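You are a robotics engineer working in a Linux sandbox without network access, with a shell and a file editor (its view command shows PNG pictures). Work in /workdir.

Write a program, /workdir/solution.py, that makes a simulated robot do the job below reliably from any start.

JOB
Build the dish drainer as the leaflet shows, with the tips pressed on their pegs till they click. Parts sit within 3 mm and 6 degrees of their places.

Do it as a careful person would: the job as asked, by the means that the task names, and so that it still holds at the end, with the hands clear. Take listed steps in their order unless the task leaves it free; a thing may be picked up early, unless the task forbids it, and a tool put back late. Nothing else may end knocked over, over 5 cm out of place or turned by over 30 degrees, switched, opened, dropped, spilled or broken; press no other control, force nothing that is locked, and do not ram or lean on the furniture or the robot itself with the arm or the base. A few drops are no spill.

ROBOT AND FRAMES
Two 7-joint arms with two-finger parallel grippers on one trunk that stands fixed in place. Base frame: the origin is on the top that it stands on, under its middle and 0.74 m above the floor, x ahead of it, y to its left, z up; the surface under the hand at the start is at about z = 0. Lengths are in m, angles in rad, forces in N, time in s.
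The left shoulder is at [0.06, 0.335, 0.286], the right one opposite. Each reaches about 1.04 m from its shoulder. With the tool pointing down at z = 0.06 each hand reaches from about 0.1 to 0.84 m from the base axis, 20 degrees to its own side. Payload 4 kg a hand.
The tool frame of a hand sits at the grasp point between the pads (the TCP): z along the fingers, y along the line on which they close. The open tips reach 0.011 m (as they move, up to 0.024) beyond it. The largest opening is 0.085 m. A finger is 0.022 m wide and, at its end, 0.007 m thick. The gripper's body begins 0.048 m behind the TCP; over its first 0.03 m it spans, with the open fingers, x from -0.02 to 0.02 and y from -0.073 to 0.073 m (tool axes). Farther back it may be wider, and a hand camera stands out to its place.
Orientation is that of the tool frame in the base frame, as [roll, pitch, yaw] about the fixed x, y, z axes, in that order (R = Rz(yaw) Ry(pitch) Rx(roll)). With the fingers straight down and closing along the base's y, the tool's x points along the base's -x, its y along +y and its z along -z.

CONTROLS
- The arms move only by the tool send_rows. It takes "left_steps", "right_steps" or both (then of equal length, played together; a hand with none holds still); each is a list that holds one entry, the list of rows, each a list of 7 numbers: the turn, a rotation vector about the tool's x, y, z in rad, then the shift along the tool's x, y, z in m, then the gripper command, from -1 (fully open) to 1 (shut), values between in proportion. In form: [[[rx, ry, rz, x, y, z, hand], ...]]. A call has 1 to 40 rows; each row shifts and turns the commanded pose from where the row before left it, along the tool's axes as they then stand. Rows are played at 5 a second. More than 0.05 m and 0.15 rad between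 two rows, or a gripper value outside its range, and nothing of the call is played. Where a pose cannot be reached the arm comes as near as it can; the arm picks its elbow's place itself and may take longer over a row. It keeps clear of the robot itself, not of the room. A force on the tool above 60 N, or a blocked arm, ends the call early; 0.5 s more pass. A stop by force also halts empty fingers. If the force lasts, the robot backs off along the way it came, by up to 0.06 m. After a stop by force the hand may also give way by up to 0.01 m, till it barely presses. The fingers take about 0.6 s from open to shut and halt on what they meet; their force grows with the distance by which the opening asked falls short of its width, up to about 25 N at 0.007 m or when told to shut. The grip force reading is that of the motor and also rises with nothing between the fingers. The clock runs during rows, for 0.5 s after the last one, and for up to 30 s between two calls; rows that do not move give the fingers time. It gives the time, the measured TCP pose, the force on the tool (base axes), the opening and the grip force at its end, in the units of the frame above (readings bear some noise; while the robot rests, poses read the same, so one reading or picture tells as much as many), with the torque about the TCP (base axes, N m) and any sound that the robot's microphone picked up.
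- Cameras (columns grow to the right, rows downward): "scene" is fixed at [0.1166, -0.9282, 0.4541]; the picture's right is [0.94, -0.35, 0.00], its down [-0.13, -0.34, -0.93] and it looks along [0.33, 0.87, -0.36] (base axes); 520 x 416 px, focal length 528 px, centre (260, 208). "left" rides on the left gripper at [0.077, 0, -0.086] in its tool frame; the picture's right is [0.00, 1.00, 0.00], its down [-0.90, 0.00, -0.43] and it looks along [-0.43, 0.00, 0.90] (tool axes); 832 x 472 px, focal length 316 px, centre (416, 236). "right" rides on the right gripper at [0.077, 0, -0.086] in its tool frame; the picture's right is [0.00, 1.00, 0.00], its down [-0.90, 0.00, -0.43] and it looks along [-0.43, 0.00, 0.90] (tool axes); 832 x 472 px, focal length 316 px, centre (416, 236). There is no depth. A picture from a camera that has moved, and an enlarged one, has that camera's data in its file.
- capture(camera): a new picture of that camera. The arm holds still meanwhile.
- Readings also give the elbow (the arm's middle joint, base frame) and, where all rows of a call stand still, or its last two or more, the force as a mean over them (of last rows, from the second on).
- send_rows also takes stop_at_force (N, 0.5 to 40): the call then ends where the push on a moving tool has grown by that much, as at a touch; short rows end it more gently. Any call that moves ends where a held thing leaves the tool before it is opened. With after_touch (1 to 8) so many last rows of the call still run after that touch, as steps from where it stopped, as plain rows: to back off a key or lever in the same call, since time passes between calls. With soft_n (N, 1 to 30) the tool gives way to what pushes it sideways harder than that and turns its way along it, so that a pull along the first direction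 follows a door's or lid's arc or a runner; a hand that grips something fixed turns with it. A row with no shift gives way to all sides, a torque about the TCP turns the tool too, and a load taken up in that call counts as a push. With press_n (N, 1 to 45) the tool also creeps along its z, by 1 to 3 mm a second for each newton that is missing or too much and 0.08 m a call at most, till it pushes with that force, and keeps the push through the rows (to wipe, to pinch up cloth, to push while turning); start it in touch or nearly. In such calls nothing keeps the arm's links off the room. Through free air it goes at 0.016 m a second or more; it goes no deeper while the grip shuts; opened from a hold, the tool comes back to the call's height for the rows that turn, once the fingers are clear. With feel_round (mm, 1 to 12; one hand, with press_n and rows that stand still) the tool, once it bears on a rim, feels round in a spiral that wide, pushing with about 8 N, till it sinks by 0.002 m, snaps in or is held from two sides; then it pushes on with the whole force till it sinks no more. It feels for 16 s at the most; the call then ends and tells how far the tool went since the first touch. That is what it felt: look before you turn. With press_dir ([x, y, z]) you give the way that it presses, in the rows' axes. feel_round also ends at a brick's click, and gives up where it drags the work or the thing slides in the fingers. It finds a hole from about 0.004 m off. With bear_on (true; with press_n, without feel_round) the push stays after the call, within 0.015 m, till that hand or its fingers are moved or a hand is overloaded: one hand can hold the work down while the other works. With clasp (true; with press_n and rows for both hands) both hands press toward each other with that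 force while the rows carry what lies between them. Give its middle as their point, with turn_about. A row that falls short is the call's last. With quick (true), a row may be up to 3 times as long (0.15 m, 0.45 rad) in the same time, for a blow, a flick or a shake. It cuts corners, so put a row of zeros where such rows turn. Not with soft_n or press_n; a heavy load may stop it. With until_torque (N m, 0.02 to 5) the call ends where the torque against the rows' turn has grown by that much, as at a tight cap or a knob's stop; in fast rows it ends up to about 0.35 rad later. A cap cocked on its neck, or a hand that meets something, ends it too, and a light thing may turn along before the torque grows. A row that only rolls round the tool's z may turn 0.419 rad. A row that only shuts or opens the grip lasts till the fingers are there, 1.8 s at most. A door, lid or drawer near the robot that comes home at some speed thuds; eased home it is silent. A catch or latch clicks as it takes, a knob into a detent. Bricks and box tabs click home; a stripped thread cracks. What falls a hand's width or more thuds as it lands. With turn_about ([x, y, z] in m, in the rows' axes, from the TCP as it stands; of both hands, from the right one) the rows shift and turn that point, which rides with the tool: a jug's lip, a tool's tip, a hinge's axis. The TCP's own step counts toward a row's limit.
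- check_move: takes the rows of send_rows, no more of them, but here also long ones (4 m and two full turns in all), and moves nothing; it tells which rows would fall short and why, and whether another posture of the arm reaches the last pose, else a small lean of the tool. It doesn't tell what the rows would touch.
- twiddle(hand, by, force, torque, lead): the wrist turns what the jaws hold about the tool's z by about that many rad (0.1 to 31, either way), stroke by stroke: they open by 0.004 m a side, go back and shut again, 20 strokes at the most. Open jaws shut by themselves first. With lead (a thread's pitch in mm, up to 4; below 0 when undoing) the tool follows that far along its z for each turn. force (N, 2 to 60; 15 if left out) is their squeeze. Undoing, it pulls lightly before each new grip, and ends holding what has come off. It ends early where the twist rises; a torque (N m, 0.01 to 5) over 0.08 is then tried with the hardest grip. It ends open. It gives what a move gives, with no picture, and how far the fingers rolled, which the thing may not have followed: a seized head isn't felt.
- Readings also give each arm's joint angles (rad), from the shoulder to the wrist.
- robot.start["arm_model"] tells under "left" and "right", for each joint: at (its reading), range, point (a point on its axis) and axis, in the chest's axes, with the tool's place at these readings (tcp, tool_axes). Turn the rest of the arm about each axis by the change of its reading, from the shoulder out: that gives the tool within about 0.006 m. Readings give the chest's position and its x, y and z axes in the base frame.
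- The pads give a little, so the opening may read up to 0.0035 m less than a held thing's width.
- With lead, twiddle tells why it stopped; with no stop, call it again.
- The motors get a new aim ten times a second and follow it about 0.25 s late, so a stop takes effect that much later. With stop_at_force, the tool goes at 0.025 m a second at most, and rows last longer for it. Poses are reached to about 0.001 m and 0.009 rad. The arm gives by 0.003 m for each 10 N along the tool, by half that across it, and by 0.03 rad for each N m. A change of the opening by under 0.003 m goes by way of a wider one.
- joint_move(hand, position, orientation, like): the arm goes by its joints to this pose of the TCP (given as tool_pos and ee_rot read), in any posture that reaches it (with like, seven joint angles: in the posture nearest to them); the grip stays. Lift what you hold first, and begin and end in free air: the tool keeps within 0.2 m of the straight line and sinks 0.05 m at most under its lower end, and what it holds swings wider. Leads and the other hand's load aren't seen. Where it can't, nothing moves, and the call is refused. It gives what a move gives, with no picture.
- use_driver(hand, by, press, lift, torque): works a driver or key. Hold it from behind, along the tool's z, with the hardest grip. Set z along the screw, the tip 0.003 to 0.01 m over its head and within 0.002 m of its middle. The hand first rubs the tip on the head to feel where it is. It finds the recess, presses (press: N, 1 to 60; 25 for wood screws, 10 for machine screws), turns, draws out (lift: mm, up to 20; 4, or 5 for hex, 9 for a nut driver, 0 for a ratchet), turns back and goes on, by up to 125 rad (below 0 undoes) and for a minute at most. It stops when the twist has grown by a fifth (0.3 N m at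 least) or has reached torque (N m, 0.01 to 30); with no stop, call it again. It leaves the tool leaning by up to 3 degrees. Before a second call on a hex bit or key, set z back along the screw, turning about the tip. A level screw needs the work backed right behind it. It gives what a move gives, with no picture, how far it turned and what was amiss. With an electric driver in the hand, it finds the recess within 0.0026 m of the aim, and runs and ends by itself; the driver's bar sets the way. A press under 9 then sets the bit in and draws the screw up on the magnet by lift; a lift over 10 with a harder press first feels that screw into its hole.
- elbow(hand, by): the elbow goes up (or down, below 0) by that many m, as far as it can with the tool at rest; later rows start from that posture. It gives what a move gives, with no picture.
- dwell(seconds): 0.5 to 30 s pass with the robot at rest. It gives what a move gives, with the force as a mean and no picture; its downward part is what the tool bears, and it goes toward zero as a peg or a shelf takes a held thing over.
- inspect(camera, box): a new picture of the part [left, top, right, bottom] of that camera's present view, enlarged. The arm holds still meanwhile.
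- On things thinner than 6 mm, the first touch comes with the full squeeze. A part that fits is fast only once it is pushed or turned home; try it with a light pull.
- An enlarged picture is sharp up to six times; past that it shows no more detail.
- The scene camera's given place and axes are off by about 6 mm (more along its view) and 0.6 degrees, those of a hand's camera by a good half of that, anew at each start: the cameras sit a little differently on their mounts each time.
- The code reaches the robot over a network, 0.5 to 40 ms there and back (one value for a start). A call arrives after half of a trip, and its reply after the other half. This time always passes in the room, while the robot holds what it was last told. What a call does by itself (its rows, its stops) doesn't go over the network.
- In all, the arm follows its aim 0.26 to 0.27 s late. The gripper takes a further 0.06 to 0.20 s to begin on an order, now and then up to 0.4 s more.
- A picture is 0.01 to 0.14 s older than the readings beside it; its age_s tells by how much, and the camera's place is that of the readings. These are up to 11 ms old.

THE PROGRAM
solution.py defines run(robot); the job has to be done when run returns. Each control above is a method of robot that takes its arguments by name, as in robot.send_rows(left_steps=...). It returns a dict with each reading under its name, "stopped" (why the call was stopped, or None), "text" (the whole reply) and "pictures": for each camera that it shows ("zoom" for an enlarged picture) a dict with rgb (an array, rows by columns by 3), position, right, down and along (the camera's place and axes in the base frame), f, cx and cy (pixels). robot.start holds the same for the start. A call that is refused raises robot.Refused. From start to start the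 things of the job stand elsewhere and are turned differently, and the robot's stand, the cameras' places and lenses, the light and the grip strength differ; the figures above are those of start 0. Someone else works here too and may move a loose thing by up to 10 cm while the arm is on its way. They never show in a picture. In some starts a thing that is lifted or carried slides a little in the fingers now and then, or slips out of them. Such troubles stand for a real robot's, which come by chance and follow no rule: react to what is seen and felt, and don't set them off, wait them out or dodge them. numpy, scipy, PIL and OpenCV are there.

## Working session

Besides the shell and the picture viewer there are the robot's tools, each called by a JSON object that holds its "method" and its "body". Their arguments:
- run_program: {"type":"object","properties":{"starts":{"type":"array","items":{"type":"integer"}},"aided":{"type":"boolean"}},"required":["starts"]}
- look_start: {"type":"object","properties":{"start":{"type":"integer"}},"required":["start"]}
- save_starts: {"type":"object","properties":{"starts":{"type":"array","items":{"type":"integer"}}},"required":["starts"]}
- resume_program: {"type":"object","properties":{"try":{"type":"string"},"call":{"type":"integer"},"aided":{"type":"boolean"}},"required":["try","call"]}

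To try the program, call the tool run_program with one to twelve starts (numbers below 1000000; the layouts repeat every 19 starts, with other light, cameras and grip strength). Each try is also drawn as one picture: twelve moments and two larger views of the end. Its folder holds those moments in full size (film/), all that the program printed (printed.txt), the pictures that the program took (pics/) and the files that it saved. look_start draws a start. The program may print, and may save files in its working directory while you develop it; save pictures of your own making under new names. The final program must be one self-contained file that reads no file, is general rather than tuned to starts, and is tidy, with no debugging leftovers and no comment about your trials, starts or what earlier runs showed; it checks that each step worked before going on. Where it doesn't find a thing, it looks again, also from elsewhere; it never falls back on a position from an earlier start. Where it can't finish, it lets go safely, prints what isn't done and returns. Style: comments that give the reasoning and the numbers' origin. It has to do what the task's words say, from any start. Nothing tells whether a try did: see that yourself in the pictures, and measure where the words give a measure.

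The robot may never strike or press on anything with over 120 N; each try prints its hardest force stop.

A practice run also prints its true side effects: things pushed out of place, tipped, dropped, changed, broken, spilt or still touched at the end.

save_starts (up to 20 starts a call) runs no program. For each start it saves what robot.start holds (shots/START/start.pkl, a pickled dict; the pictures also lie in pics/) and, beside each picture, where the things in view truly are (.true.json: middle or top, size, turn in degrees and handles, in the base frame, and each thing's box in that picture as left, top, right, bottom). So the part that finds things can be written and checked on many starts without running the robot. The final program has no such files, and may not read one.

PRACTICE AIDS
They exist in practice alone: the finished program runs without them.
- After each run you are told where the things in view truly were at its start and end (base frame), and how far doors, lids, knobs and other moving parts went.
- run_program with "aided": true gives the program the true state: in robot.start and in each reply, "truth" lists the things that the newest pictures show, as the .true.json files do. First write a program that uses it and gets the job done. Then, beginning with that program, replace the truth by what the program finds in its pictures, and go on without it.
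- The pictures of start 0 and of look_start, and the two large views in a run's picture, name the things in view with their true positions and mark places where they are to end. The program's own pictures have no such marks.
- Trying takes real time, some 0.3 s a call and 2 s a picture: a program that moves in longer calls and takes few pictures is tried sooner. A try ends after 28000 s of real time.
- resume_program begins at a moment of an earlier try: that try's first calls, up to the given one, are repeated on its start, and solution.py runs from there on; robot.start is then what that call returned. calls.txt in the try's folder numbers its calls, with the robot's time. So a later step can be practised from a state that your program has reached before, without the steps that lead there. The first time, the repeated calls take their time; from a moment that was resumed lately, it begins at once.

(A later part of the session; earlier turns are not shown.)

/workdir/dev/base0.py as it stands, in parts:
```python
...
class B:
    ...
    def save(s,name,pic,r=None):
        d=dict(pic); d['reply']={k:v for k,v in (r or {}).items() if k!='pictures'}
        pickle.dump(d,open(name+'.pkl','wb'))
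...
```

{"method": "run_program", "body": {"starts": [174,175,176,177,178,179,180,181,182,183,184,185], "aided": false}}

```text
start 174: the program ran to its end; ended at 818 s after 553 calls; force stops 0; side effects: none; picture: runs/028_start174/film.png
truly, at the start (base frame, m): drainer rail middle [0.152, 0.129, 0.011], turned -130.0 degrees; drainer rail middle [0.152, -0.2, 0.011], turned -83.0 degrees; tall plate hoop middle [0.473, 0.349, 0.064], turned -84.0 degrees; tall plate hoop middle [0.431, 0.345, 0.064], turned -84.0 degrees; tall plate hoop middle [0.514, 0.354, 0.064], turned -84.0 degrees; low plate hoop middle [0.388, 0.341, 0.046], turned -84.0 degrees; low plate hoop middle [0.346, 0.336, 0.046], turned -84.0 degrees; glass peg middle [0.381, -0.246, 0.058], turned 101.0 degrees; glass peg middle [0.425, -0.237, 0.058], turned 101.0 degrees; glass peg middle [0.469, -0.228, 0.058], turned 101.0 degrees; cutlery cup middle [0.36, -0.356, 0.04], turned -107.0 degrees; cup divider middle [0.514, -0.219, 0.054], turned -79.0 degrees; cup divider middle [0.557, -0.21, 0.054], turned -79.0 degrees; peg tip middle [0.236, -0.234, 0.01], turned -76.0 degrees; peg tip middle [0.253, -0.396, 0.01], turned 167.0 degrees; peg tip middle [0.597, -0.332, 0.01], turned 139.0 degrees
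truly, at the end (base frame, m): drainer rail middle [0.465, 0.089, 0.019], turned -90.0 degrees; drainer rail middle [0.365, 0.087, 0.019], turned -90.0 degrees; tall plate hoop middle [0.415, 0.124, 0.064], turned 1.0 degrees; tall plate hoop middle [0.414, 0.16, 0.064], turned 1.0 degrees; tall plate hoop middle [0.414, 0.088, 0.064], turned 1.0 degrees; low plate hoop middle [0.415, 0.016, 0.046], turned 1.0 degrees; low plate hoop middle [0.415, 0.052, 0.046], turned 1.0 degrees; glass peg middle [0.353, -0.046, 0.058], turned 135.0 degrees; glass peg middle [0.415, -0.046, 0.058], turned 135.0 degrees; glass peg middle [0.477, -0.046, 0.058], turned 121.0 degrees; cutlery cup middle [0.416, -0.104, 0.048], turned -90.0 degrees; cup divider middle [0.438, -0.103, 0.058], turned -90.0 degrees; cup divider middle [0.395, -0.103, 0.058], turned -90.0 degrees; peg tip middle [0.415, -0.046, 0.105], turned 45.0 degrees; peg tip middle [0.353, -0.046, 0.105], turned 31.0 degrees; peg tip middle [0.477, -0.046, 0.105], turned -175.0 degrees
The drainer is built.

start 175: the program ran to its end; ended at 721 s after 498 calls; force stops 0; side effects: none; picture: runs/028_start175/film.png
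truly, at the start (base frame, m): drainer rail middle [0.195, 0.141, 0.011], turned 31.0 degrees; drainer rail middle [0.194, -0.133, 0.011], turned -49.0 degrees; tall plate hoop middle [0.494, 0.273, 0.064], turned -81.0 degrees; tall plate hoop middle [0.452, 0.266, 0.064], turned -81.0 degrees; tall plate hoop middle [0.535, 0.279, 0.064], turned -81.0 degrees; low plate hoop middle [0.409, 0.259, 0.046], turned -81.0 degrees; low plate hoop middle [0.368, 0.253, 0.046], turned -81.0 degrees; glass peg middle [0.316, -0.343, 0.058], turned 104.0 degrees; glass peg middle [0.36, -0.332, 0.058], turned 104.0 degrees; glass peg middle [0.403, -0.321, 0.058], turned 104.0 degrees; cutlery cup middle [0.404, -0.463, 0.04], turned 163.0 degrees; cup divider middle [0.447, -0.31, 0.054], turned -76.0 degrees; cup divider middle [0.49, -0.3, 0.054], turned -76.0 degrees; peg tip middle [0.574, -0.409, 0.01], turned 73.0 degrees; peg tip middle [0.638, -0.377, 0.01], turned 13.0 degrees; peg tip middle [0.301, -0.569, 0.01], turned 62.0 degrees
truly, at the end (base frame, m): drainer rail middle [0.366, -0.013, 0.019], turned 90.0 degrees; drainer rail middle [0.465, -0.011, 0.019], turned -90.0 degrees; tall plate hoop middle [0.416, 0.06, 0.064], turned 1.0 degrees; tall plate hoop middle [0.415, -0.012, 0.064], turned 1.0 degrees; tall plate hoop middle [0.416, 0.024, 0.064], turned 1.0 degrees; low plate hoop middle [0.415, -0.084, 0.046], turned -179.0 degrees; low plate hoop middle [0.415, -0.048, 0.046], turned 1.0 degrees; glass peg middle [0.353, -0.146, 0.058], turned -150.0 degrees; glass peg middle [0.415, -0.146, 0.058], turned 135.0 degrees; glass peg middle [0.477, -0.146, 0.058], turned 135.0 degrees; cutlery cup middle [0.416, -0.204, 0.048], turned 90.0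 degrees; cup divider middle [0.438, -0.204, 0.058], turned -90.0 degrees; cup divider middle [0.395, -0.203, 0.058], turned -90.0 degrees; peg tip middle [0.415, -0.146, 0.105], turned 117.0 degrees; peg tip middle [0.353, -0.146, 0.105], turned 27.0 degrees; peg tip middle [0.477, -0.146, 0.105], turned 121.0 degrees
The drainer is built.

start 176: the program ran to its end; ended at 804 s after 544 calls; force stops 0; side effects: none; picture: runs/028_start176/film.png
truly, at the start (base frame, m): drainer rail middle [0.112, 0.029, 0.011], turned 108.0 degrees; drainer rail middle [0.214, 0.034, 0.011], turned -83.0 degrees; tall plate hoop middle [0.436, 0.381, 0.064], turned -72.0 degrees; tall plate hoop middle [0.396, 0.368, 0.064], turned -72.0 degrees; tall plate hoop middle [0.476, 0.394, 0.064], turned -72.0 degrees; low plate hoop middle [0.355, 0.354, 0.046], turned -72.0 degrees; low plate hoop middle [0.315, 0.341, 0.046], turned -72.0 degrees; glass peg middle [0.28, -0.196, 0.058], turned 91.0 degrees; glass peg middle [0.325, -0.195, 0.058], turned 91.0 degrees; glass peg middle [0.37, -0.194, 0.058], turned 91.0 degrees; cutlery cup middle [0.359, -0.352, 0.04], turned -147.0 degrees; cup divider middle [0.416, -0.194, 0.054], turned -89.0 degrees; cup divider middle [0.46, -0.193, 0.054], turned -89.0 degrees; peg tip middle [0.196, -0.416, 0.01], turned -123.0 degrees; peg tip middle [0.511, -0.299, 0.01], turned 132.0 degrees; peg tip middle [0.271, -0.316, 0.01], turned -81.0 degrees
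truly, at the end (base frame, m): drainer rail middle [0.364, 0.088, 0.019], turned 90.0 degrees; drainer rail middle [0.464, 0.089, 0.019], turned -90.0 degrees; tall plate hoop middle [0.415, 0.124, 0.064], turned 1.0 degrees; tall plate hoop middle [0.414, 0.16, 0.064], turned 1.0 degrees; tall plate hoop middle [0.415, 0.088, 0.064], turned 1.0 degrees; low plate hoop middle [0.414, 0.016, 0.046], turned 1.0 degrees; low plate hoop middle [0.414, 0.052, 0.046], turned 1.0 degrees; glass peg middle [0.353, -0.046, 0.058], turned 104.0 degrees; glass peg middle [0.415, -0.046, 0.058], turned 105.0 degrees; glass peg middle [0.477, -0.046, 0.058], turned 90.0 degrees; cutlery cup middle [0.416, -0.104, 0.048], turned 90.0 degrees; cup divider middle [0.437, -0.103, 0.058], turned -90.0 degrees; cup divider middle [0.395, -0.103, 0.058], turned -90.0 degrees; peg tip middle [0.415, -0.046, 0.105], turned 43.0 degrees; peg tip middle [0.477, -0.046, 0.105], turned 177.0 degrees; peg tip middle [0.353, -0.046, 0.105], turned 69.0 degrees
rail 2: it slipped out of the fingers
The drainer is built.

start 177: the program ran to its end; ended at 716 s after 500 calls; force stops 0; side effects: none; picture: runs/028_start177/film.png
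truly, at the start (base frame, m): drainer rail middle [0.222, 0.22, 0.011], turned -83.0 degrees; tall plate hoop middle [0.468, 0.318, 0.064], turned -80.0 degrees; tall plate hoop middle [0.426, 0.31, 0.064], turned -80.0 degrees; tall plate hoop middle [0.509, 0.325, 0.064], turned -80.0 degrees; low plate hoop middle [0.383, 0.302, 0.046], turned -80.0 degrees; low plate hoop middle [0.342, 0.295, 0.046], turned -80.0 degrees; glass peg middle [0.306, -0.207, 0.058], turned 86.0 degrees; glass peg middle [0.351, -0.21, 0.058], turned 86.0 degrees; glass peg middle [0.396, -0.213, 0.058], turned 86.0 degrees; cutlery cup middle [0.606, -0.277, 0.04], turned 103.0 degrees; cup divider middle [0.441, -0.216, 0.054], turned -94.0 degrees; cup divider middle [0.485, -0.219, 0.054], turned -94.0 degrees; peg tip middle [0.489, -0.369, 0.01], turned 105.0 degrees; peg tip middle [0.428, -0.345, 0.01], turned 146.0 degrees; peg holder middle [0.394, -0.213, 0.015], turned -94.0 degrees; dish drainer leaflet middle [0.652, 0.007, 0.133], turned -90.0 degrees
truly, at the end (base frame, m): drainer rail middle [0.364, 0.088, 0.019], turned -90.0 degrees; drainer rail middle [0.464, 0.089, 0.019], turned -90.0 degrees; tall plate hoop middle [0.414, 0.124, 0.064], turned 1.0 degrees; tall plate hoop middle [0.414, 0.088, 0.064], turned 1.0 degrees; tall plate hoop middle [0.415, 0.16, 0.064], turned 1.0 degrees; low plate hoop middle [0.414, 0.016, 0.046], turned 1.0 degrees; low plate hoop middle [0.414, 0.052, 0.046], turned 1.0 degrees; glass peg middle [0.353, -0.046, 0.058], turned 105.0 degrees; glass peg middle [0.477, -0.046, 0.058], turned 90.0 degrees; glass peg middle [0.415, -0.046, 0.058], turned 104.0 degrees; cutlery cup middle [0.416, -0.104, 0.048], turned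 90.0 degrees; cup divider middle [0.437, -0.103, 0.058], turned -90.0 degrees; cup divider middle [0.395, -0.104, 0.058], turned -90.0 degrees; peg tip middle [0.477, -0.046, 0.105], turned 151.0 degrees; peg tip middle [0.415, -0.046, 0.105], turned 161.0 degrees; peg tip middle [0.353, -0.046, 0.105], turned 95.0 degrees
The drainer is built.

start 178: the program ran to its end; ended at 769 s after 531 calls; force stops 0; side effects: none; picture: runs/028_start178/film.png
truly, at the start (base frame, m): drainer rail middle [0.184, 0.173, 0.011], turned 16.0 degrees; drainer rail middle [0.172, -0.043, 0.011], turned 135.0 degrees; tall plate hoop middle [0.35, 0.334, 0.064], turned -87.0 degrees; tall plate hoop middle [0.308, 0.332, 0.064], turned -87.0 degrees; tall plate hoop middle [0.392, 0.337, 0.064], turned -87.0 degrees; low plate hoop middle [0.265, 0.33, 0.046], turned -87.0 degrees; glass peg middle [0.319, -0.232, 0.058], turned 96.0 degrees; glass peg middle [0.364, -0.227, 0.058], turned 96.0 degrees; glass peg middle [0.409, -0.222, 0.058], turned 96.0 degrees; cutlery cup middle [0.508, -0.401, 0.04], turned -142.0 degrees; cup divider middle [0.454, -0.217, 0.054], turned -84.0 degrees; cup divider middle [0.497, -0.213, 0.054], turned -84.0 degrees; peg tip middle [0.223, -0.213, 0.01], turned -40.0 degrees; peg tip middle [0.224, -0.324, 0.01], turned 98.0 degrees; peg tip middle [0.62, -0.235, 0.01], turned 70.0 degrees; peg holder middle [0.407, -0.222, 0.015], turned -84.0 degrees
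truly, at the end (base frame, m): drainer rail middle [0.365, 0.088, 0.019], turned -90.0 degrees; drainer rail middle [0.465, 0.089, 0.019], turned 90.0 degrees; tall plate hoop middle [0.415, 0.124, 0.064], turned 1.0 degrees; tall plate hoop middle [0.414, 0.16, 0.064], turned 1.0 degrees; tall plate hoop middle [0.415, 0.088, 0.064], turned 1.0 degrees; low plate hoop middle [0.414, 0.016, 0.046], turned -179.0 degrees; low plate hoop middle [0.415, 0.052, 0.046], turned -179.0 degrees; glass peg middle [0.353, -0.046, 0.058], turned 120.0 degrees; glass peg middle [0.476, -0.046, 0.058], turned 106.0 degrees; glass peg middle [0.415, -0.046, 0.058], turned 121.0 degrees; cutlery cup middle [0.415, -0.104, 0.048], turned -90.0 degrees; cup divider middle [0.437, -0.103, 0.058], turned -90.0 degrees; cup divider middle [0.394, -0.103, 0.058], turned -90.0 degrees; peg tip middle [0.415, -0.046, 0.105], turned 65.0 degrees; peg tip middle [0.353, -0.046, 0.105], turned -127.0 degrees; peg tip middle [0.476, -0.046, 0.105], turned 85.0 degrees
The drainer is built.

start 179: the program ran to its end; ended at 793 s after 530 calls; force stops 0; side effects: none; picture: runs/028_start179/film.png
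truly, at the start (base frame, m): drainer rail middle [0.212, -0.088, 0.011], turned -96.0 degrees; tall plate hoop middle [0.395, 0.289, 0.064], turned -114.0 degrees; tall plate hoop middle [0.356, 0.305, 0.064], turned -114.0 degrees; tall plate hoop middle [0.433, 0.272, 0.064], turned -114.0 degrees; low plate hoop middle [0.317, 0.323, 0.046], turned -114.0 degrees; low plate hoop middle [0.278, 0.34, 0.046], turned -114.0 degrees; glass peg middle [0.273, -0.247, 0.058], turned 89.0 degrees; glass peg middle [0.318, -0.248, 0.058], turned 89.0 degrees; glass peg middle [0.363, -0.248, 0.058], turned 89.0 degrees; cutlery cup middle [0.255, -0.513, 0.04], turned 38.0 degrees; cup divider middle [0.409, -0.249, 0.054], turned -91.0 degrees; cup divider middle [0.453, -0.249, 0.054], turned -91.0 degrees; peg tip middle [0.146, -0.251, 0.01], turned -111.0 degrees; peg tip middle [0.459, -0.323, 0.01], turned 142.0 degrees; peg tip middle [0.255, -0.337, 0.01], turned 115.0 degrees; dish drainer leaflet middle [0.603, -0.011, 0.133], turned -91.0 degrees
truly, at the end (base frame, m): drainer rail middle [0.416, 0.039, 0.019], turned 90.0 degrees; drainer rail middle [0.316, 0.038, 0.019], turned -90.0 degrees; tall plate hoop middle [0.365, 0.074, 0.064], turned 1.0 degrees; tall plate hoop middle [0.365, 0.11, 0.064], turned 1.0 degrees; tall plate hoop middle [0.366, 0.038, 0.064], turned 1.0 degrees; low plate hoop middle [0.366, -0.034, 0.046], turned -178.0 degrees; low plate hoop middle [0.365, 0.003, 0.046], turned 1.0 degrees; glass peg middle [0.303, -0.096, 0.058], turned -150.0 degrees; glass peg middle [0.365, -0.096, 0.058], turned 120.0 degrees; glass peg middle [0.427, -0.096, 0.058], turned 104.0 degrees; cutlery cup middle [0.365, -0.154, 0.048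], turned 90.0 degrees; cup divider middle [0.386, -0.153, 0.058], turned -90.0 degrees; cup divider middle [0.344, -0.153, 0.058], turned -90.0 degrees; peg tip middle [0.303, -0.096, 0.105], turned -6.0 degrees; peg tip middle [0.427, -0.096, 0.105], turned -145.0 degrees; peg tip middle [0.365, -0.096, 0.105], turned -94.0 degrees
rail 1: it is not where it was
The drainer is built.

start 180: the program ran to its end; ended at 779 s after 507 calls; force stops 0; side effects: none; picture: runs/028_start180/film.png
truly, at the start (base frame, m): drainer rail middle [0.184, -0.03, 0.011], turned 179.0 degrees; drainer rail middle [0.136, -0.192, 0.011], turned 28.0 degrees; tall plate hoop middle [0.442, 0.152, 0.064], turned -97.0 degrees; tall plate hoop middle [0.401, 0.157, 0.064], turned -97.0 degrees; tall plate hoop middle [0.484, 0.147, 0.064], turned -97.0 degrees; low plate hoop middle [0.357, 0.162, 0.046], turned -97.0 degrees; low plate hoop middle [0.316, 0.167, 0.046], turned -97.0 degrees; glass peg middle [0.34, -0.407, 0.058], turned 91.0 degrees; glass peg middle [0.385, -0.407, 0.058], turned 91.0 degrees; glass peg middle [0.43, -0.406, 0.058], turned 91.0 degrees; cutlery cup middle [0.436, -0.531, 0.04], turned 18.0 degrees; cup divider middle [0.476, -0.405, 0.054], turned -89.0 degrees; cup divider middle [0.52, -0.404, 0.054], turned -89.0 degrees; peg tip middle [0.288, -0.578, 0.01], turned 119.0 degrees; peg tip middle [0.683, -0.408, 0.01], turned -61.0 degrees; peg tip middle [0.324, -0.628, 0.01], turned -162.0 degrees
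truly, at the end (base frame, m): drainer rail middle [0.464, -0.111, 0.019], turned 89.0 degrees; drainer rail middle [0.364, -0.111, 0.019], turned 89.0 degrees; tall plate hoop middle [0.415, -0.075, 0.064], turned 1.0 degrees; tall plate hoop middle [0.416, -0.039, 0.064], turned 1.0 degrees; tall plate hoop middle [0.415, -0.111, 0.064], turned -179.0 degrees; low plate hoop middle [0.413, -0.183, 0.046], turned -180.0 degrees; low plate hoop middle [0.414, -0.147, 0.046], turned -180.0 degrees; glass peg middle [0.35, -0.244, 0.058], turned 119.0 degrees; glass peg middle [0.474, -0.245, 0.058], turned 119.0 degrees; glass peg middle [0.412, -0.245, 0.058], turned 120.0 degrees; cutlery cup middle [0.412, -0.303, 0.048], turned 89.0 degrees; cup divider middle [0.433, -0.302, 0.058], turned -91.0 degrees; cup divider middle [0.391, -0.302, 0.058], turned -90.0 degrees; peg tip middle [0.474, -0.245, 0.105], turned 179.0 degrees; peg tip middle [0.35, -0.244, 0.105], turned 164.0 degrees; peg tip middle [0.412, -0.245, 0.105], turned -100.0 degrees
The drainer is built.

start 181: the program ran to its end; ended at 1280 s after 844 calls; force stops 0; side effects: none; picture: runs/028_start181/film.png
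truly, at the start (base frame, m): drainer rail middle [0.184, -0.098, 0.011], turned 132.0 degrees; drainer rail middle [0.149, -0.311, 0.011], turned -84.0 degrees; tall plate hoop middle [0.431, 0.225, 0.064], turned -75.0 degrees; tall plate hoop middle [0.391, 0.215, 0.064], turned -75.0 degrees; tall plate hoop middle [0.472, 0.236, 0.064], turned -75.0 degrees; low plate hoop middle [0.349, 0.204, 0.046], turned -75.0 degrees; low plate hoop middle [0.308, 0.193, 0.046], turned -75.0 degrees; glass peg middle [0.327, -0.291, 0.058], turned 90.0 degrees; glass peg middle [0.372, -0.291, 0.058], turned 90.0 degrees; glass peg middle [0.417, -0.291, 0.058], turned 90.0 degrees; cutlery cup middle [0.616, -0.434, 0.04], turned 104.0 degrees; cup divider middle [0.462, -0.291, 0.054], turned -90.0 degrees; cup divider middle [0.506, -0.291, 0.054], turned -90.0 degrees; peg tip middle [0.477, -0.5, 0.01], turned 12.0 degrees; peg tip middle [0.451, -0.398, 0.01], turned -52.0 degrees; peg tip middle [0.398, -0.387, 0.01], turned -111.0 degrees
truly, at the end (base frame, m): drainer rail middle [0.465, -0.011, 0.019], turned 90.0 degrees; drainer rail middle [0.366, -0.012, 0.019], turned -90.0 degrees; tall plate hoop middle [0.416, 0.024, 0.064], turned 1.0 degrees; tall plate hoop middle [0.415, -0.012, 0.064], turned 1.0 degrees; tall plate hoop middle [0.415, 0.06, 0.064], turned 1.0 degrees; low plate hoop middle [0.416, -0.084, 0.046], turned -179.0 degrees; low plate hoop middle [0.415, -0.048, 0.046], turned 1.0 degrees; glass peg middle [0.353, -0.146, 0.058], turned 107.0 degrees; glass peg middle [0.415, -0.146, 0.058], turned 105.0 degrees; glass peg middle [0.477, -0.146, 0.058], turned 121.0 degrees; cutlery cup middle [0.414, -0.205, 0.048], turned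 89.0 degrees; cup divider middle [0.435, -0.205, 0.058], turned -91.0 degrees; cup divider middle [0.393, -0.205, 0.058], turned -91.0 degrees; peg tip middle [0.415, -0.146, 0.105], turned 54.0 degrees; peg tip middle [0.353, -0.146, 0.105], turned -22.0 degrees; peg tip middle [0.477, -0.146, 0.105], turned -80.0 degrees
rail 2: it slipped out of the fingers
rail 2: it does not go in
The drainer is built.

start 182: the program ran to its end; ended at 933 s after 595 calls; force stops 0; side effects: none; picture: runs/028_start182/film.png
truly, at the start (base frame, m): drainer rail middle [0.15, 0.099, 0.011], turned 30.0 degrees; drainer rail middle [0.143, -0.33, 0.011], turned 84.0 degrees; tall plate hoop middle [0.456, 0.228, 0.064], turned -89.0 degrees; tall plate hoop middle [0.414, 0.227, 0.064], turned -89.0 degrees; tall plate hoop middle [0.498, 0.228, 0.064], turned -89.0 degrees; low plate hoop middle [0.37, 0.227, 0.046], turned -89.0 degrees; low plate hoop middle [0.328, 0.226, 0.046], turned -89.0 degrees; glass peg middle [0.301, -0.34, 0.058], turned 103.0 degrees; glass peg middle [0.345, -0.33, 0.058], turned 103.0 degrees; glass peg middle [0.389, -0.32, 0.058], turned 103.0 degrees; cutlery cup middle [0.352, -0.544, 0.04], turned -118.0 degrees; cup divider middle [0.433, -0.31, 0.054], turned -77.0 degrees; cup divider middle [0.476, -0.3, 0.054], turned -77.0 degrees; peg tip middle [0.218, -0.124, 0.01], turned -7.0 degrees; peg tip middle [0.408, -0.439, 0.01], turned 179.0 degrees; peg tip middle [0.22, -0.35, 0.01], turned -120.0 degrees
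truly, at the end (base frame, m): drainer rail middle [0.466, -0.011, 0.019], turned 90.0 degrees; drainer rail middle [0.366, -0.013, 0.019], turned -90.0 degrees; tall plate hoop middle [0.415, -0.012, 0.064], turned 1.0 degrees; tall plate hoop middle [0.415, 0.024, 0.064], turned 1.0 degrees; tall plate hoop middle [0.416, 0.06, 0.064], turned 1.0 degrees; low plate hoop middle [0.416, -0.084, 0.046], turned -179.0 degrees; low plate hoop middle [0.415, -0.048, 0.046], turned 1.0 degrees; glass peg middle [0.353, -0.146, 0.058], turned -135.0 degrees; glass peg middle [0.415, -0.146, 0.058], turned 135.0 degrees; glass peg middle [0.477, -0.146, 0.058], turned 135.0 degrees; cutlery cup middle [0.415, -0.204, 0.048], turned -90.0 degrees; cup divider middle [0.437, -0.203, 0.058], turned -90.0 degrees; cup divider middle [0.394, -0.205, 0.058], turned -90.0 degrees; peg tip middle [0.415, -0.146, 0.105], turned -37.0 degrees; peg tip middle [0.477, -0.146, 0.105], turned -150.0 degrees; peg tip middle [0.353, -0.146, 0.105], turned 15.0 degrees
rail 2: it is not where it was
cup: it slipped out of the fingers
The drainer is built.

start 183: the program ran to its end; ended at 719 s after 499 calls; force stops 0; side effects: none; picture: runs/028_start183/film.png
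truly, at the start (base frame, m): drainer rail middle [0.267, -0.125, 0.011], turned -91.0 degrees; tall plate hoop middle [0.554, 0.341, 0.064], turned -105.0 degrees; tall plate hoop middle [0.513, 0.352, 0.064], turned -105.0 degrees; tall plate hoop middle [0.594, 0.331, 0.064], turned -105.0 degrees; low plate hoop middle [0.471, 0.364, 0.046], turned -105.0 degrees; low plate hoop middle [0.43, 0.374, 0.046], turned -105.0 degrees; glass peg middle [0.342, -0.214, 0.058], turned 86.0 degrees; glass peg middle [0.387, -0.217, 0.058], turned 86.0 degrees; glass peg middle [0.432, -0.22, 0.058], turned 86.0 degrees; cutlery cup middle [0.309, -0.372, 0.04], turned 145.0 degrees; cup divider middle [0.477, -0.223, 0.054], turned -94.0 degrees; cup divider middle [0.521, -0.226, 0.054], turned -94.0 degrees; peg tip middle [0.499, -0.392, 0.01], turned -163.0 degrees; peg holder middle [0.43, -0.22, 0.015], turned -94.0 degrees; dish drainer leaflet middle [0.659, 0.006, 0.133], turned -90.0 degrees; drainer base middle [0.415, 0.03, 0.015], turned -90.0 degrees
truly, at the end (base frame, m): drainer rail middle [0.365, 0.087, 0.019], turned 90.0 degrees; drainer rail middle [0.464, 0.089, 0.019], turned -90.0 degrees; tall plate hoop middle [0.415, 0.16, 0.064], turned 1.0 degrees; tall plate hoop middle [0.414, 0.124, 0.064], turned 1.0 degrees; tall plate hoop middle [0.414, 0.088, 0.064], turned 1.0 degrees; low plate hoop middle [0.414, 0.016, 0.046], turned 1.0 degrees; low plate hoop middle [0.415, 0.052, 0.046], turned 1.0 degrees; glass peg middle [0.353, -0.046, 0.058], turned 105.0 degrees; glass peg middle [0.414, -0.046, 0.058], turned 105.0 degrees; glass peg middle [0.477, -0.046, 0.058], turned 105.0 degrees; cutlery cup middle [0.416, -0.104, 0.048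], turned 90.0 degrees; cup divider middle [0.437, -0.103, 0.058], turned -90.0 degrees; cup divider middle [0.395, -0.103, 0.058], turned -90.0 degrees; peg tip middle [0.415, -0.046, 0.105], turned -87.0 degrees; peg tip middle [0.477, -0.046, 0.105], turned 4.0 degrees; peg tip middle [0.353, -0.046, 0.105], turned -119.0 degrees
The drainer is built.

start 184: the program ran to its end; ended at 1541 s after 1019 calls; force stops 0; side effects: none; picture: runs/028_start184/film.png
truly, at the start (base frame, m): drainer rail middle [0.264, -0.072, 0.011], turned 93.0 degrees; drainer rail middle [0.185, -0.234, 0.011], turned -87.0 degrees; tall plate hoop middle [0.427, 0.129, 0.064], turned -98.0 degrees; tall plate hoop middle [0.386, 0.135, 0.064], turned -98.0 degrees; tall plate hoop middle [0.469, 0.123, 0.064], turned -98.0 degrees; low plate hoop middle [0.343, 0.141, 0.046], turned -98.0 degrees; low plate hoop middle [0.301, 0.147, 0.046], turned -98.0 degrees; glass peg middle [0.356, -0.428, 0.058], turned 94.0 degrees; glass peg middle [0.401, -0.425, 0.058], turned 94.0 degrees; glass peg middle [0.445, -0.422, 0.058], turned 94.0 degrees; cutlery cup middle [0.434, -0.559, 0.04], turned -134.0 degrees; cup divider middle [0.491, -0.418, 0.054], turned -86.0 degrees; cup divider middle [0.535, -0.415, 0.054], turned -86.0 degrees; peg tip middle [0.246, -0.595, 0.01], turned 73.0 degrees; peg tip middle [0.212, -0.487, 0.01], turned 2.0 degrees; peg tip middle [0.253, -0.206, 0.01], turned 88.0 degrees
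truly, at the end (base frame, m): drainer rail middle [0.465, -0.111, 0.019], turned 90.0 degrees; drainer rail middle [0.365, -0.113, 0.019], turned -90.0 degrees; tall plate hoop middle [0.415, -0.076, 0.064], turned 1.0 degrees; tall plate hoop middle [0.415, -0.04, 0.064], turned 2.0 degrees; tall plate hoop middle [0.416, -0.112, 0.064], turned -179.0 degrees; low plate hoop middle [0.415, -0.184, 0.046], turned -179.0 degrees; low plate hoop middle [0.415, -0.148, 0.046], turned -179.0 degrees; glass peg middle [0.353, -0.246, 0.058], turned 120.0 degrees; glass peg middle [0.415, -0.246, 0.058], turned 121.0 degrees; glass peg middle [0.477, -0.246, 0.058], turned 118.0 degrees; cutlery cup middle [0.416, -0.305, 0.048], turned -90.0 degrees; cup divider middle [0.437, -0.304, 0.058], turned -90.0 degrees; cup divider middle [0.395, -0.304, 0.058], turned -90.0 degrees; peg tip middle [0.477, -0.246, 0.105], turned 148.0 degrees; peg tip middle [0.415, -0.246, 0.105], turned 148.0 degrees; filter housing middle [0.365, 0.4, 0.059], turned 90.0 degrees
tip 3: it slipped out of the fingers
tip 3: the tip that is missing was not found
tip 3: the tip that is missing was not found
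divider 2: it does not go in
divider 2: it does not go in
tip 3: the tip that is missing was not found
tip 3: the tip that is missing was not found
Not done: tip 3.

start 185: the program ran to its end; ended at 981 s after 651 calls; force stops 0; side effects: none; picture: runs/028_start185/film.png
truly, at the start (base frame, m): drainer rail middle [0.224, 0.1, 0.011], turned 111.0 degrees; drainer rail middle [0.183, -0.193, 0.011], turned -115.0 degrees; tall plate hoop middle [0.397, 0.323, 0.064], turned -81.0 degrees; tall plate hoop middle [0.355, 0.317, 0.064], turned -81.0 degrees; tall plate hoop middle [0.438, 0.33, 0.064], turned -81.0 degrees; low plate hoop middle [0.312, 0.31, 0.046], turned -81.0 degrees; low plate hoop middle [0.271, 0.304, 0.046], turned -81.0 degrees; glass peg middle [0.357, -0.199, 0.058], turned 86.0 degrees; glass peg middle [0.401, -0.202, 0.058], turned 86.0 degrees; glass peg middle [0.446, -0.206, 0.058], turned 86.0 degrees; cutlery cup middle [0.602, -0.317, 0.04], turned 87.0 degrees; cup divider middle [0.491, -0.209, 0.054], turned -94.0 degrees; cup divider middle [0.535, -0.213, 0.054], turned -94.0 degrees; peg tip middle [0.366, -0.342, 0.01], turned 73.0 degrees; peg tip middle [0.444, -0.353, 0.01], turned -137.0 degrees; peg tip middle [0.459, -0.303, 0.01], turned -41.0 degrees
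truly, at the end (base frame, m): drainer rail middle [0.465, 0.089, 0.019], turned 90.0 degrees; drainer rail middle [0.365, 0.088, 0.019], turned -90.0 degrees; tall plate hoop middle [0.415, 0.124, 0.064], turned 1.0 degrees; tall plate hoop middle [0.414, 0.16, 0.064], turned 1.0 degrees; tall plate hoop middle [0.415, 0.088, 0.064], turned 1.0 degrees; low plate hoop middle [0.415, 0.016, 0.046], turned 1.0 degrees; low plate hoop middle [0.416, 0.052, 0.046], turned -179.0 degrees; glass peg middle [0.476, -0.046, 0.058], turned 90.0 degrees; glass peg middle [0.414, -0.046, 0.058], turned 105.0 degrees; glass peg middle [0.352, -0.046, 0.058], turned 104.0 degrees; cutlery cup middle [0.415, -0.105, 0.048], turned 90.0 degrees; cup divider middle [0.435, -0.105, 0.058], turned 90.0 degrees; cup divider middle [0.394, -0.106, 0.058], turned -90.0 degrees; peg tip middle [0.352, -0.046, 0.105], turned 118.0 degrees; peg tip middle [0.476, -0.046, 0.105], turned -92.0 degrees; peg tip middle [0.414, -0.046, 0.105], turned -13.0 degrees
divider 2: it does not go in
The drainer is built.
```

View /workdir/runs/028_start184/film.png

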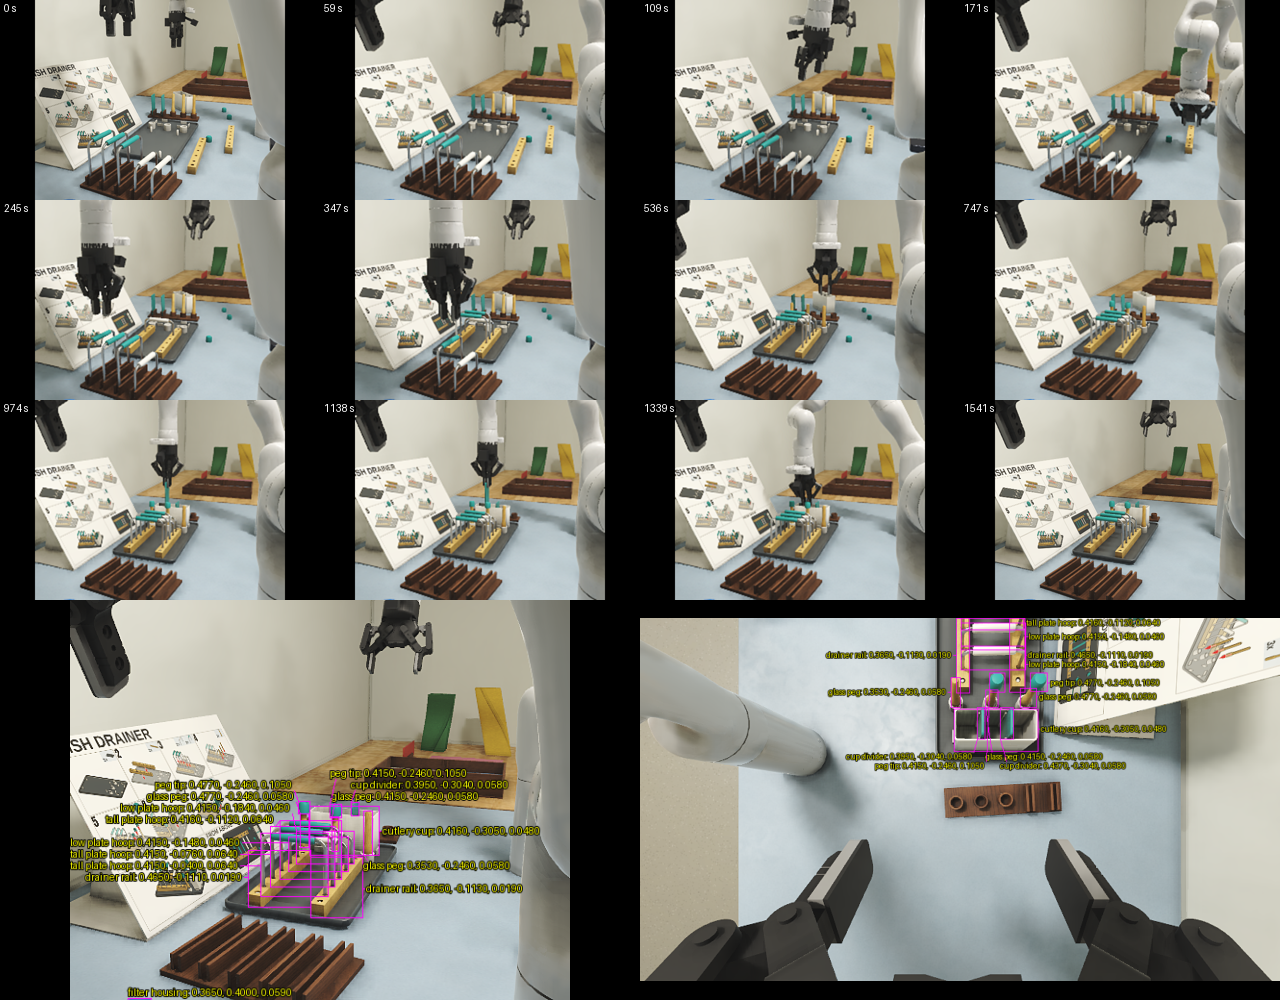

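```bash
cd /workdir; cp solution.py tmp/final_028.py; ls runs/028_start184 | head -20; ls runs/028_start184/pics | wc -l; ls runs/028_start184/pics | tail -5; cat runs/028_start184/printed.txt; sed -n 1,12p runs/028_start184/calls.txt | cut -c1-250
```

```text
calls.txt
film
film.png
pics
printed.txt
solution.py
462
988_left.png
995_right.json
995_right.png
998_right.json
998_right.png
tip 3: it slipped out of the fingers
tip 3: the tip that is missing was not found
tip 3: the tip that is missing was not found
divider 2: it does not go in
divider 2: it does not go in
tip 3: the tip that is missing was not found
tip 3: the tip that is missing was not found
Not done: tip 3.
1 1.0 s send_rows
2 2.3 s send_rows
3 16.7 s joint_move
4 20.1 s joint_move
5 21.1 s send_rows
6 21.2 s check_move
7 28.7 s send_rows
8 28.7 s capture
9 28.7 s check_move
10 36.3 s send_rows
11 36.3 s capture
12 36.3 s check_move
```

```bash
cd /workdir/runs/028_start184; awk '$2>540 && $2<700' calls.txt | cut -c1-150 | tr '\n' ';' | cut -c1-4000; echo; ls pics | grep png | sort -n | tr '\n' ' '
```

```text
370 542.1 s send_rows;371 542.1 s inspect;372 544.3 s send_rows;373 545.2 s send_rows;374 547.9 s send_rows;375 547.9 s inspect;376 549.1 s send_rows;377 551.2 s send_rows;378 552.0 s send_rows;379 552.0 s check_move;380 556.7 s send_rows;381 556.7 s capture;382 558.6 s send_rows;383 559.4 s send_rows;384 559.4 s inspect;385 560.4 s send_rows;386 562.3 s send_rows;387 563.7 s send_rows;388 565.8 s send_rows;389 566.9 s send_rows;390 568.7 s send_rows;391 569.9 s send_rows;392 569.9 s check_move;393 573.4 s send_rows;394 573.5 s inspect;395 575.6 s send_rows;396 576.6 s send_rows;397 579.3 s send_rows;398 579.3 s inspect;399 580.7 s send_rows;400 582.8 s send_rows;401 583.5 s send_rows;402 583.5 s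 check_move;403 587.5 s send_rows;404 587.5 s capture;405 589.6 s send_rows;406 590.4 s send_rows;407 590.4 s inspect;408 591.4 s send_rows;409 592.3 s send_rows;410 593.3 s send_rows;411 595.2 s send_rows;412 596.8 s send_rows;413 598.8 s send_rows;414 599.9 s send_rows;415 601.6 s send_rows;416 602.8 s send_rows;417 602.8 s check_move;418 610.1 s send_rows;419 610.1 s inspect;420 612.3 s send_rows;421 615.1 s send_rows;422 615.1 s inspect;423 616.4 s send_rows;424 618.4 s send_rows;425 619.1 s send_rows;426 619.1 s check_move;427 622.7 s send_rows;428 623.4 s send_rows;429 625.0 s send_rows;430 626.5 s send_rows;431 626.5 s check_move;432 631.0 s send_rows;433 631.0 s capture;434 631.1 s check_move;435 636.4 s send_rows;436 636.4 s capture;437 636.5 s check_move;438 641.8 s send_rows;439 641.8 s capture;440 643.2 s send_rows;441 643.2 s check_move;442 646.1 s send_rows;443 646.1 s capture;444 646.1 s check_move;445 653.7 s send_rows;446 653.7 s capture;447 653.7 s check_move;448 656.6 s send_rows;449 656.6 s capture;450 656.6 s check_move;451 660.0 s send_rows;452 661.5 s send_rows;453 661.5 s check_move;454 669.1 s send_rows;455 669.1 s capture;456 669.1 s check_move;457 676.6 s send_rows;458 676.6 s capture;459 676.7 s check_move;460 679.8 s send_rows;461 679.8 s capture;462 681.3 s send_rows;463 681.3 s check_move;464 685.7 s send_rows;465 685.7 s capture;466 685.7 s check_move;467 689.0 s send_rows;468 689.0 s capture;469 689.1 s check_move;470 691.8 s send_rows;471 691.8 s capture;472 691.8 s check_move;473 695.4 s send_rows;474 696.3 s send_rows;475 696.3 s check_move;

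000_left.png 000_right.png 000_scene.png 010_left.png 014_left.png 017_left.png 025_right.png 029_right.png 032_right.png 036_zoom.png 040_zoom.png 043_zoom.png 047_zoom.png 054_zoom.png 057_zoom.png 061_zoom.png 064_zoom.png 072_zoom.png 077_right.png 084_right.png 087_right.png 096_zoom.png 101_zoom.png 105_zoom.png 112_right.png 115_zoom.png 125_zoom.png 130_right.png 131_zoom.png 135_zoom.png 139_right.png 143_right.png 146_zoom.png 156_zoom.png 163_left.png 164_zoom.png 167_zoom.png 171_left.png 175_left.png 178_zoom.png 187_zoom.png 188_left.png 206_zoom.png 213_left.png 214_zoom.png 219_zoom.png 223_left.png 227_left.png 230_zoom.png 238_zoom.png 243_left.png 244_zoom.png 247_zoom.png 251_left.png 254_left.png 257_zoom.png 263_left.png 266_zoom.png 274_zoom.png 275_left.png 292_zoom.png 296_right.png 297_zoom.png 301_zoom.png 305_right.png 309_right.png 312_zoom.png 322_zoom.png 326_right.png 327_zoom.png 332_zoom.png 336_right.png 339_right.png 342_zoom.png 349_zoom.png 354_right.png 355_zoom.png 358_zoom.png 362_right.png 365_right.png 368_zoom.png 375_zoom.png 380_right.png 381_zoom.png 385_zoom.png 389_right.png 392_right.png 395_zoom.png 405_zoom.png 409_zoom.png 413_zoom.png 419_right.png 422_zoom.png 433_zoom.png 437_zoom.png 443_right.png 446_zoom.png 459_zoom.png 462_zoom.png 474_right.png 477_right.png 480_right.png 484_right.png 487_right.png 490_right.png 497_left.png 500_left.png 503_left.png 507_left.png 510_left.png 513_left.png 519_right.png 522_right.png 526_right.png 529_right.png 534_right.png 537_right.png 540_right.png 544_right.png 547_right.png 550_right.png 557_left.png 560_left.png 563_left.png 567_left.png 570_left.png 573_left.png 580_right.png 583_right.png 586_right.png 589_right.png 594_zoom.png 598_zoom.png 604_right.png 607_zoom.png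 616_zoom.png 620_right.png 621_zoom.png 625_zoom.png 629_right.png 632_right.png 635_zoom.png 644_zoom.png 649_right.png 650_zoom.png 653_zoom.png 657_right.png 660_right.png 663_zoom.png 674_right.png 677_zoom.png 691_right.png 694_zoom.png 709_right.png 712_zoom.png 728_right.png 731_zoom.png 741_right.png 744_zoom.png 759_right.png 767_right.png 770_right.png 773_right.png 777_zoom.png 781_zoom.png 784_zoom.png 788_right.png 789_zoom.png 793_zoom.png 797_right.png 800_right.png 803_zoom.png 815_right.png 818_zoom.png 832_right.png 835_zoom.png 850_right.png 853_zoom.png 866_right.png 869_zoom.png 879_right.png 882_zoom.png 895_right.png 903_right.png 906_right.png 909_right.png 913_zoom.png 916_zoom.png 919_zoom.png 923_right.png 924_zoom.png 927_zoom.png 931_right.png 934_right.png 937_zoom.png 946_zoom.png 950_right.png 953_right.png 956_right.png 960_right.png 963_right.png 966_right.png 972_left.png 975_left.png 978_left.png 982_left.png 985_left.png 988_left.png 995_right.png 998_right.png 1001_right.png 1004_right.png 1009_right.png 1012_right.png 1015_right.png 1019_right.png 1022_right.png 1025_right.png 1031_left.png 1034_left.png 1037_left.png 1042_left.png 1045_left.png 1048_left.png 1054_right.png 1057_right.png 1060_right.png 1063_right.png 1068_zoom.png 1071_zoom.png 1074_zoom.png 
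```

```bash
cd /workdir; cat > tmp/mont.py <<'EOF'
import sys,glob
from PIL import Image, ImageDraw
run=sys.argv[1]; out=sys.argv[2]; cols=int(sys.argv[3]); w=int(sys.argv[4]); names=sys.argv[5:]
h=w*472//832
rows=(len(names)+cols-1)//cols
M=Image.new('RGB',(cols*w,rows*h))
for i,n in enumerate(names):
    f=glob.glob(f'/workdir/runs/{run}/pics/{int(n):03d}_*.png')[0]
    im=Image.open(f).convert('RGB'); im.thumbnail((w,h)) if im.width>=w else None
    s=min(w/im.width,h/im.height); im=im.resize((int(im.width*s),int(im.height*s)),Image.LANCZOS)
    ImageDraw.Draw(im).text((4,4),f.split('/')[-1],fill=(255,0,255))
    M.paste(im,((i%cols)*w,(i//cols)*h))
M.save(out)
EOF
python tmp/mont.py 028_start184 tmp/m1.png 2 832 462 474 477 480 484 487
```

```text
(no output)
```

View /workdir/tmp/m1.png

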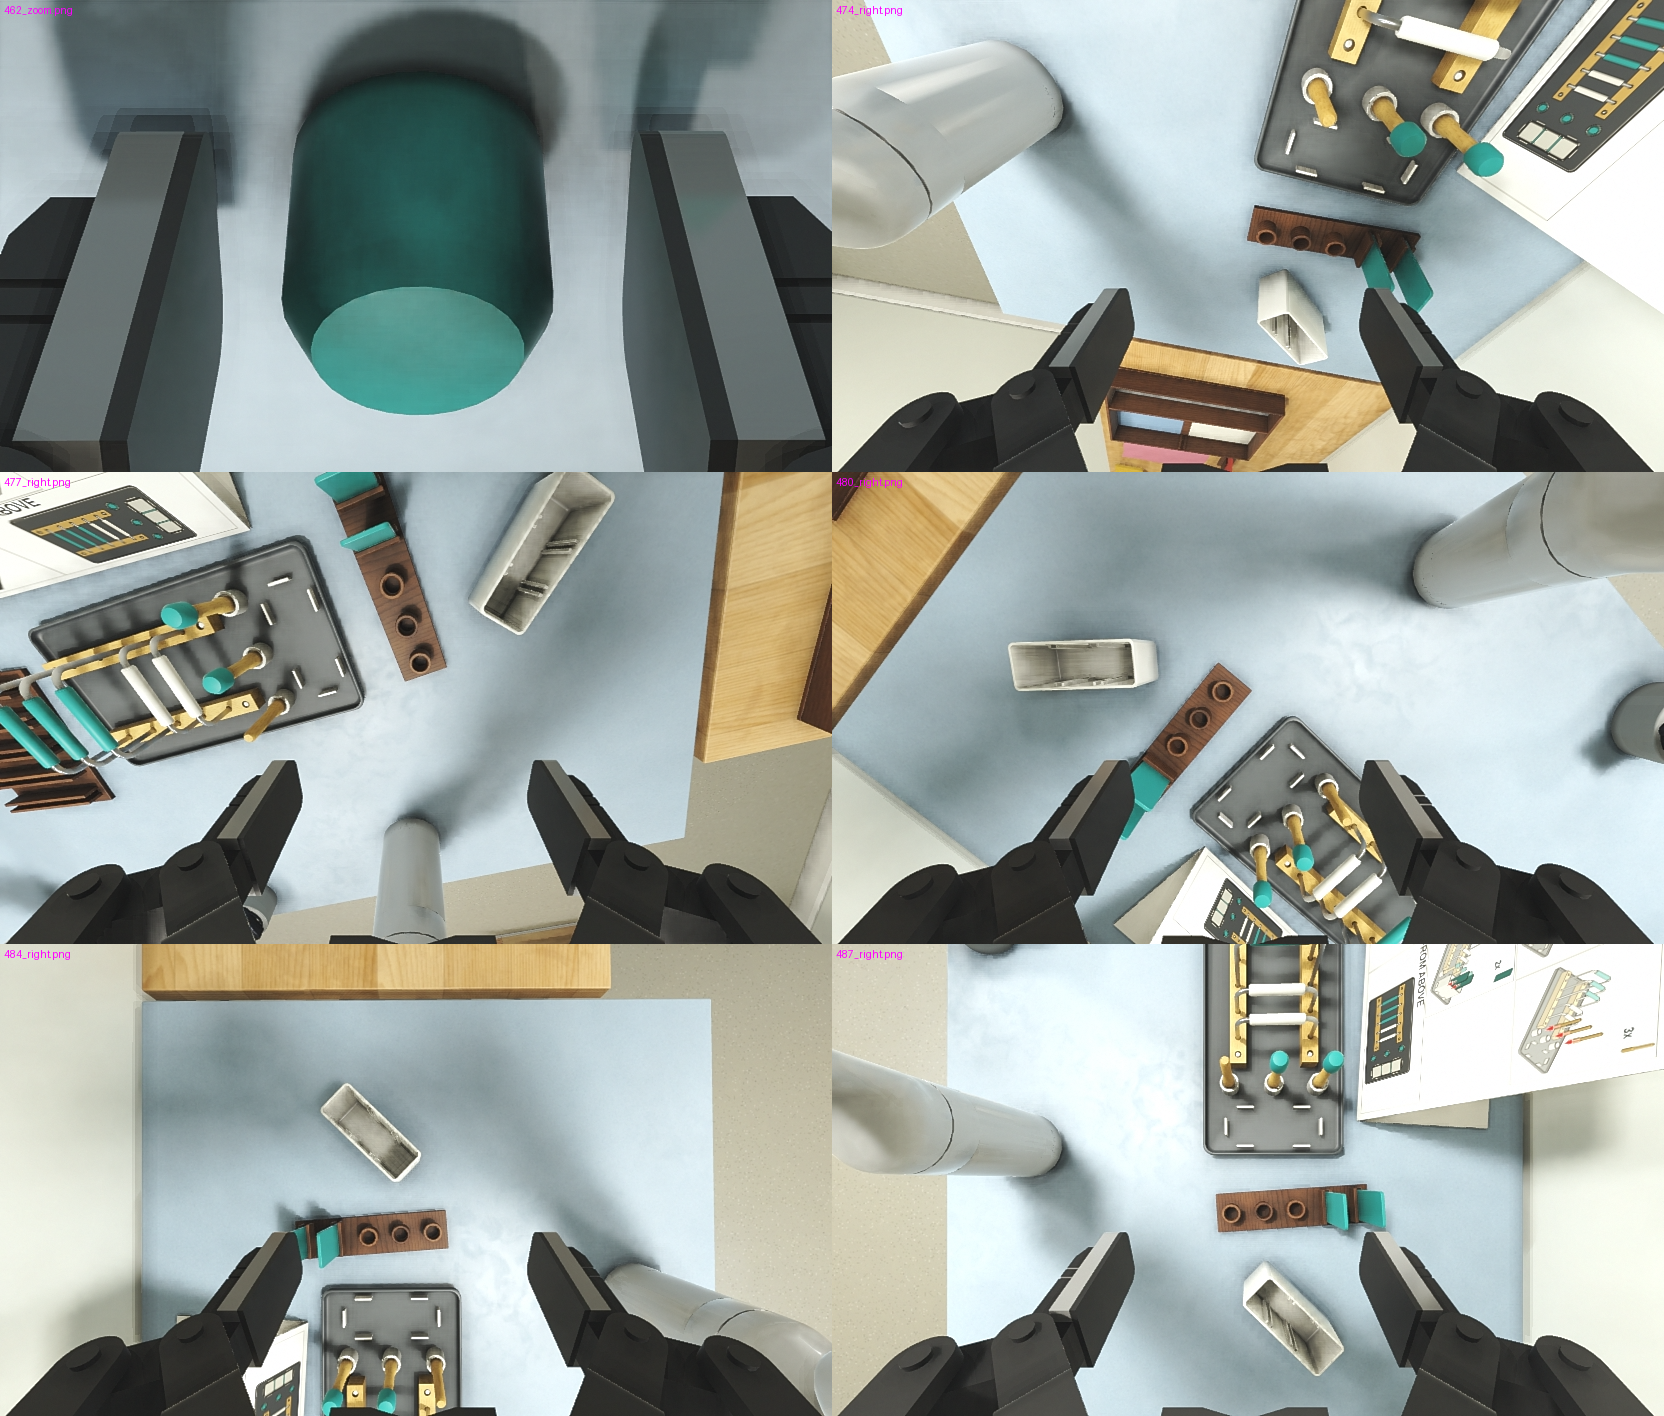

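```bash
cd /workdir; python tmp/mont.py 028_start184 tmp/m1.png 2 832 490 497 500 503 510 513 522 526
```

```text
(no output)
```

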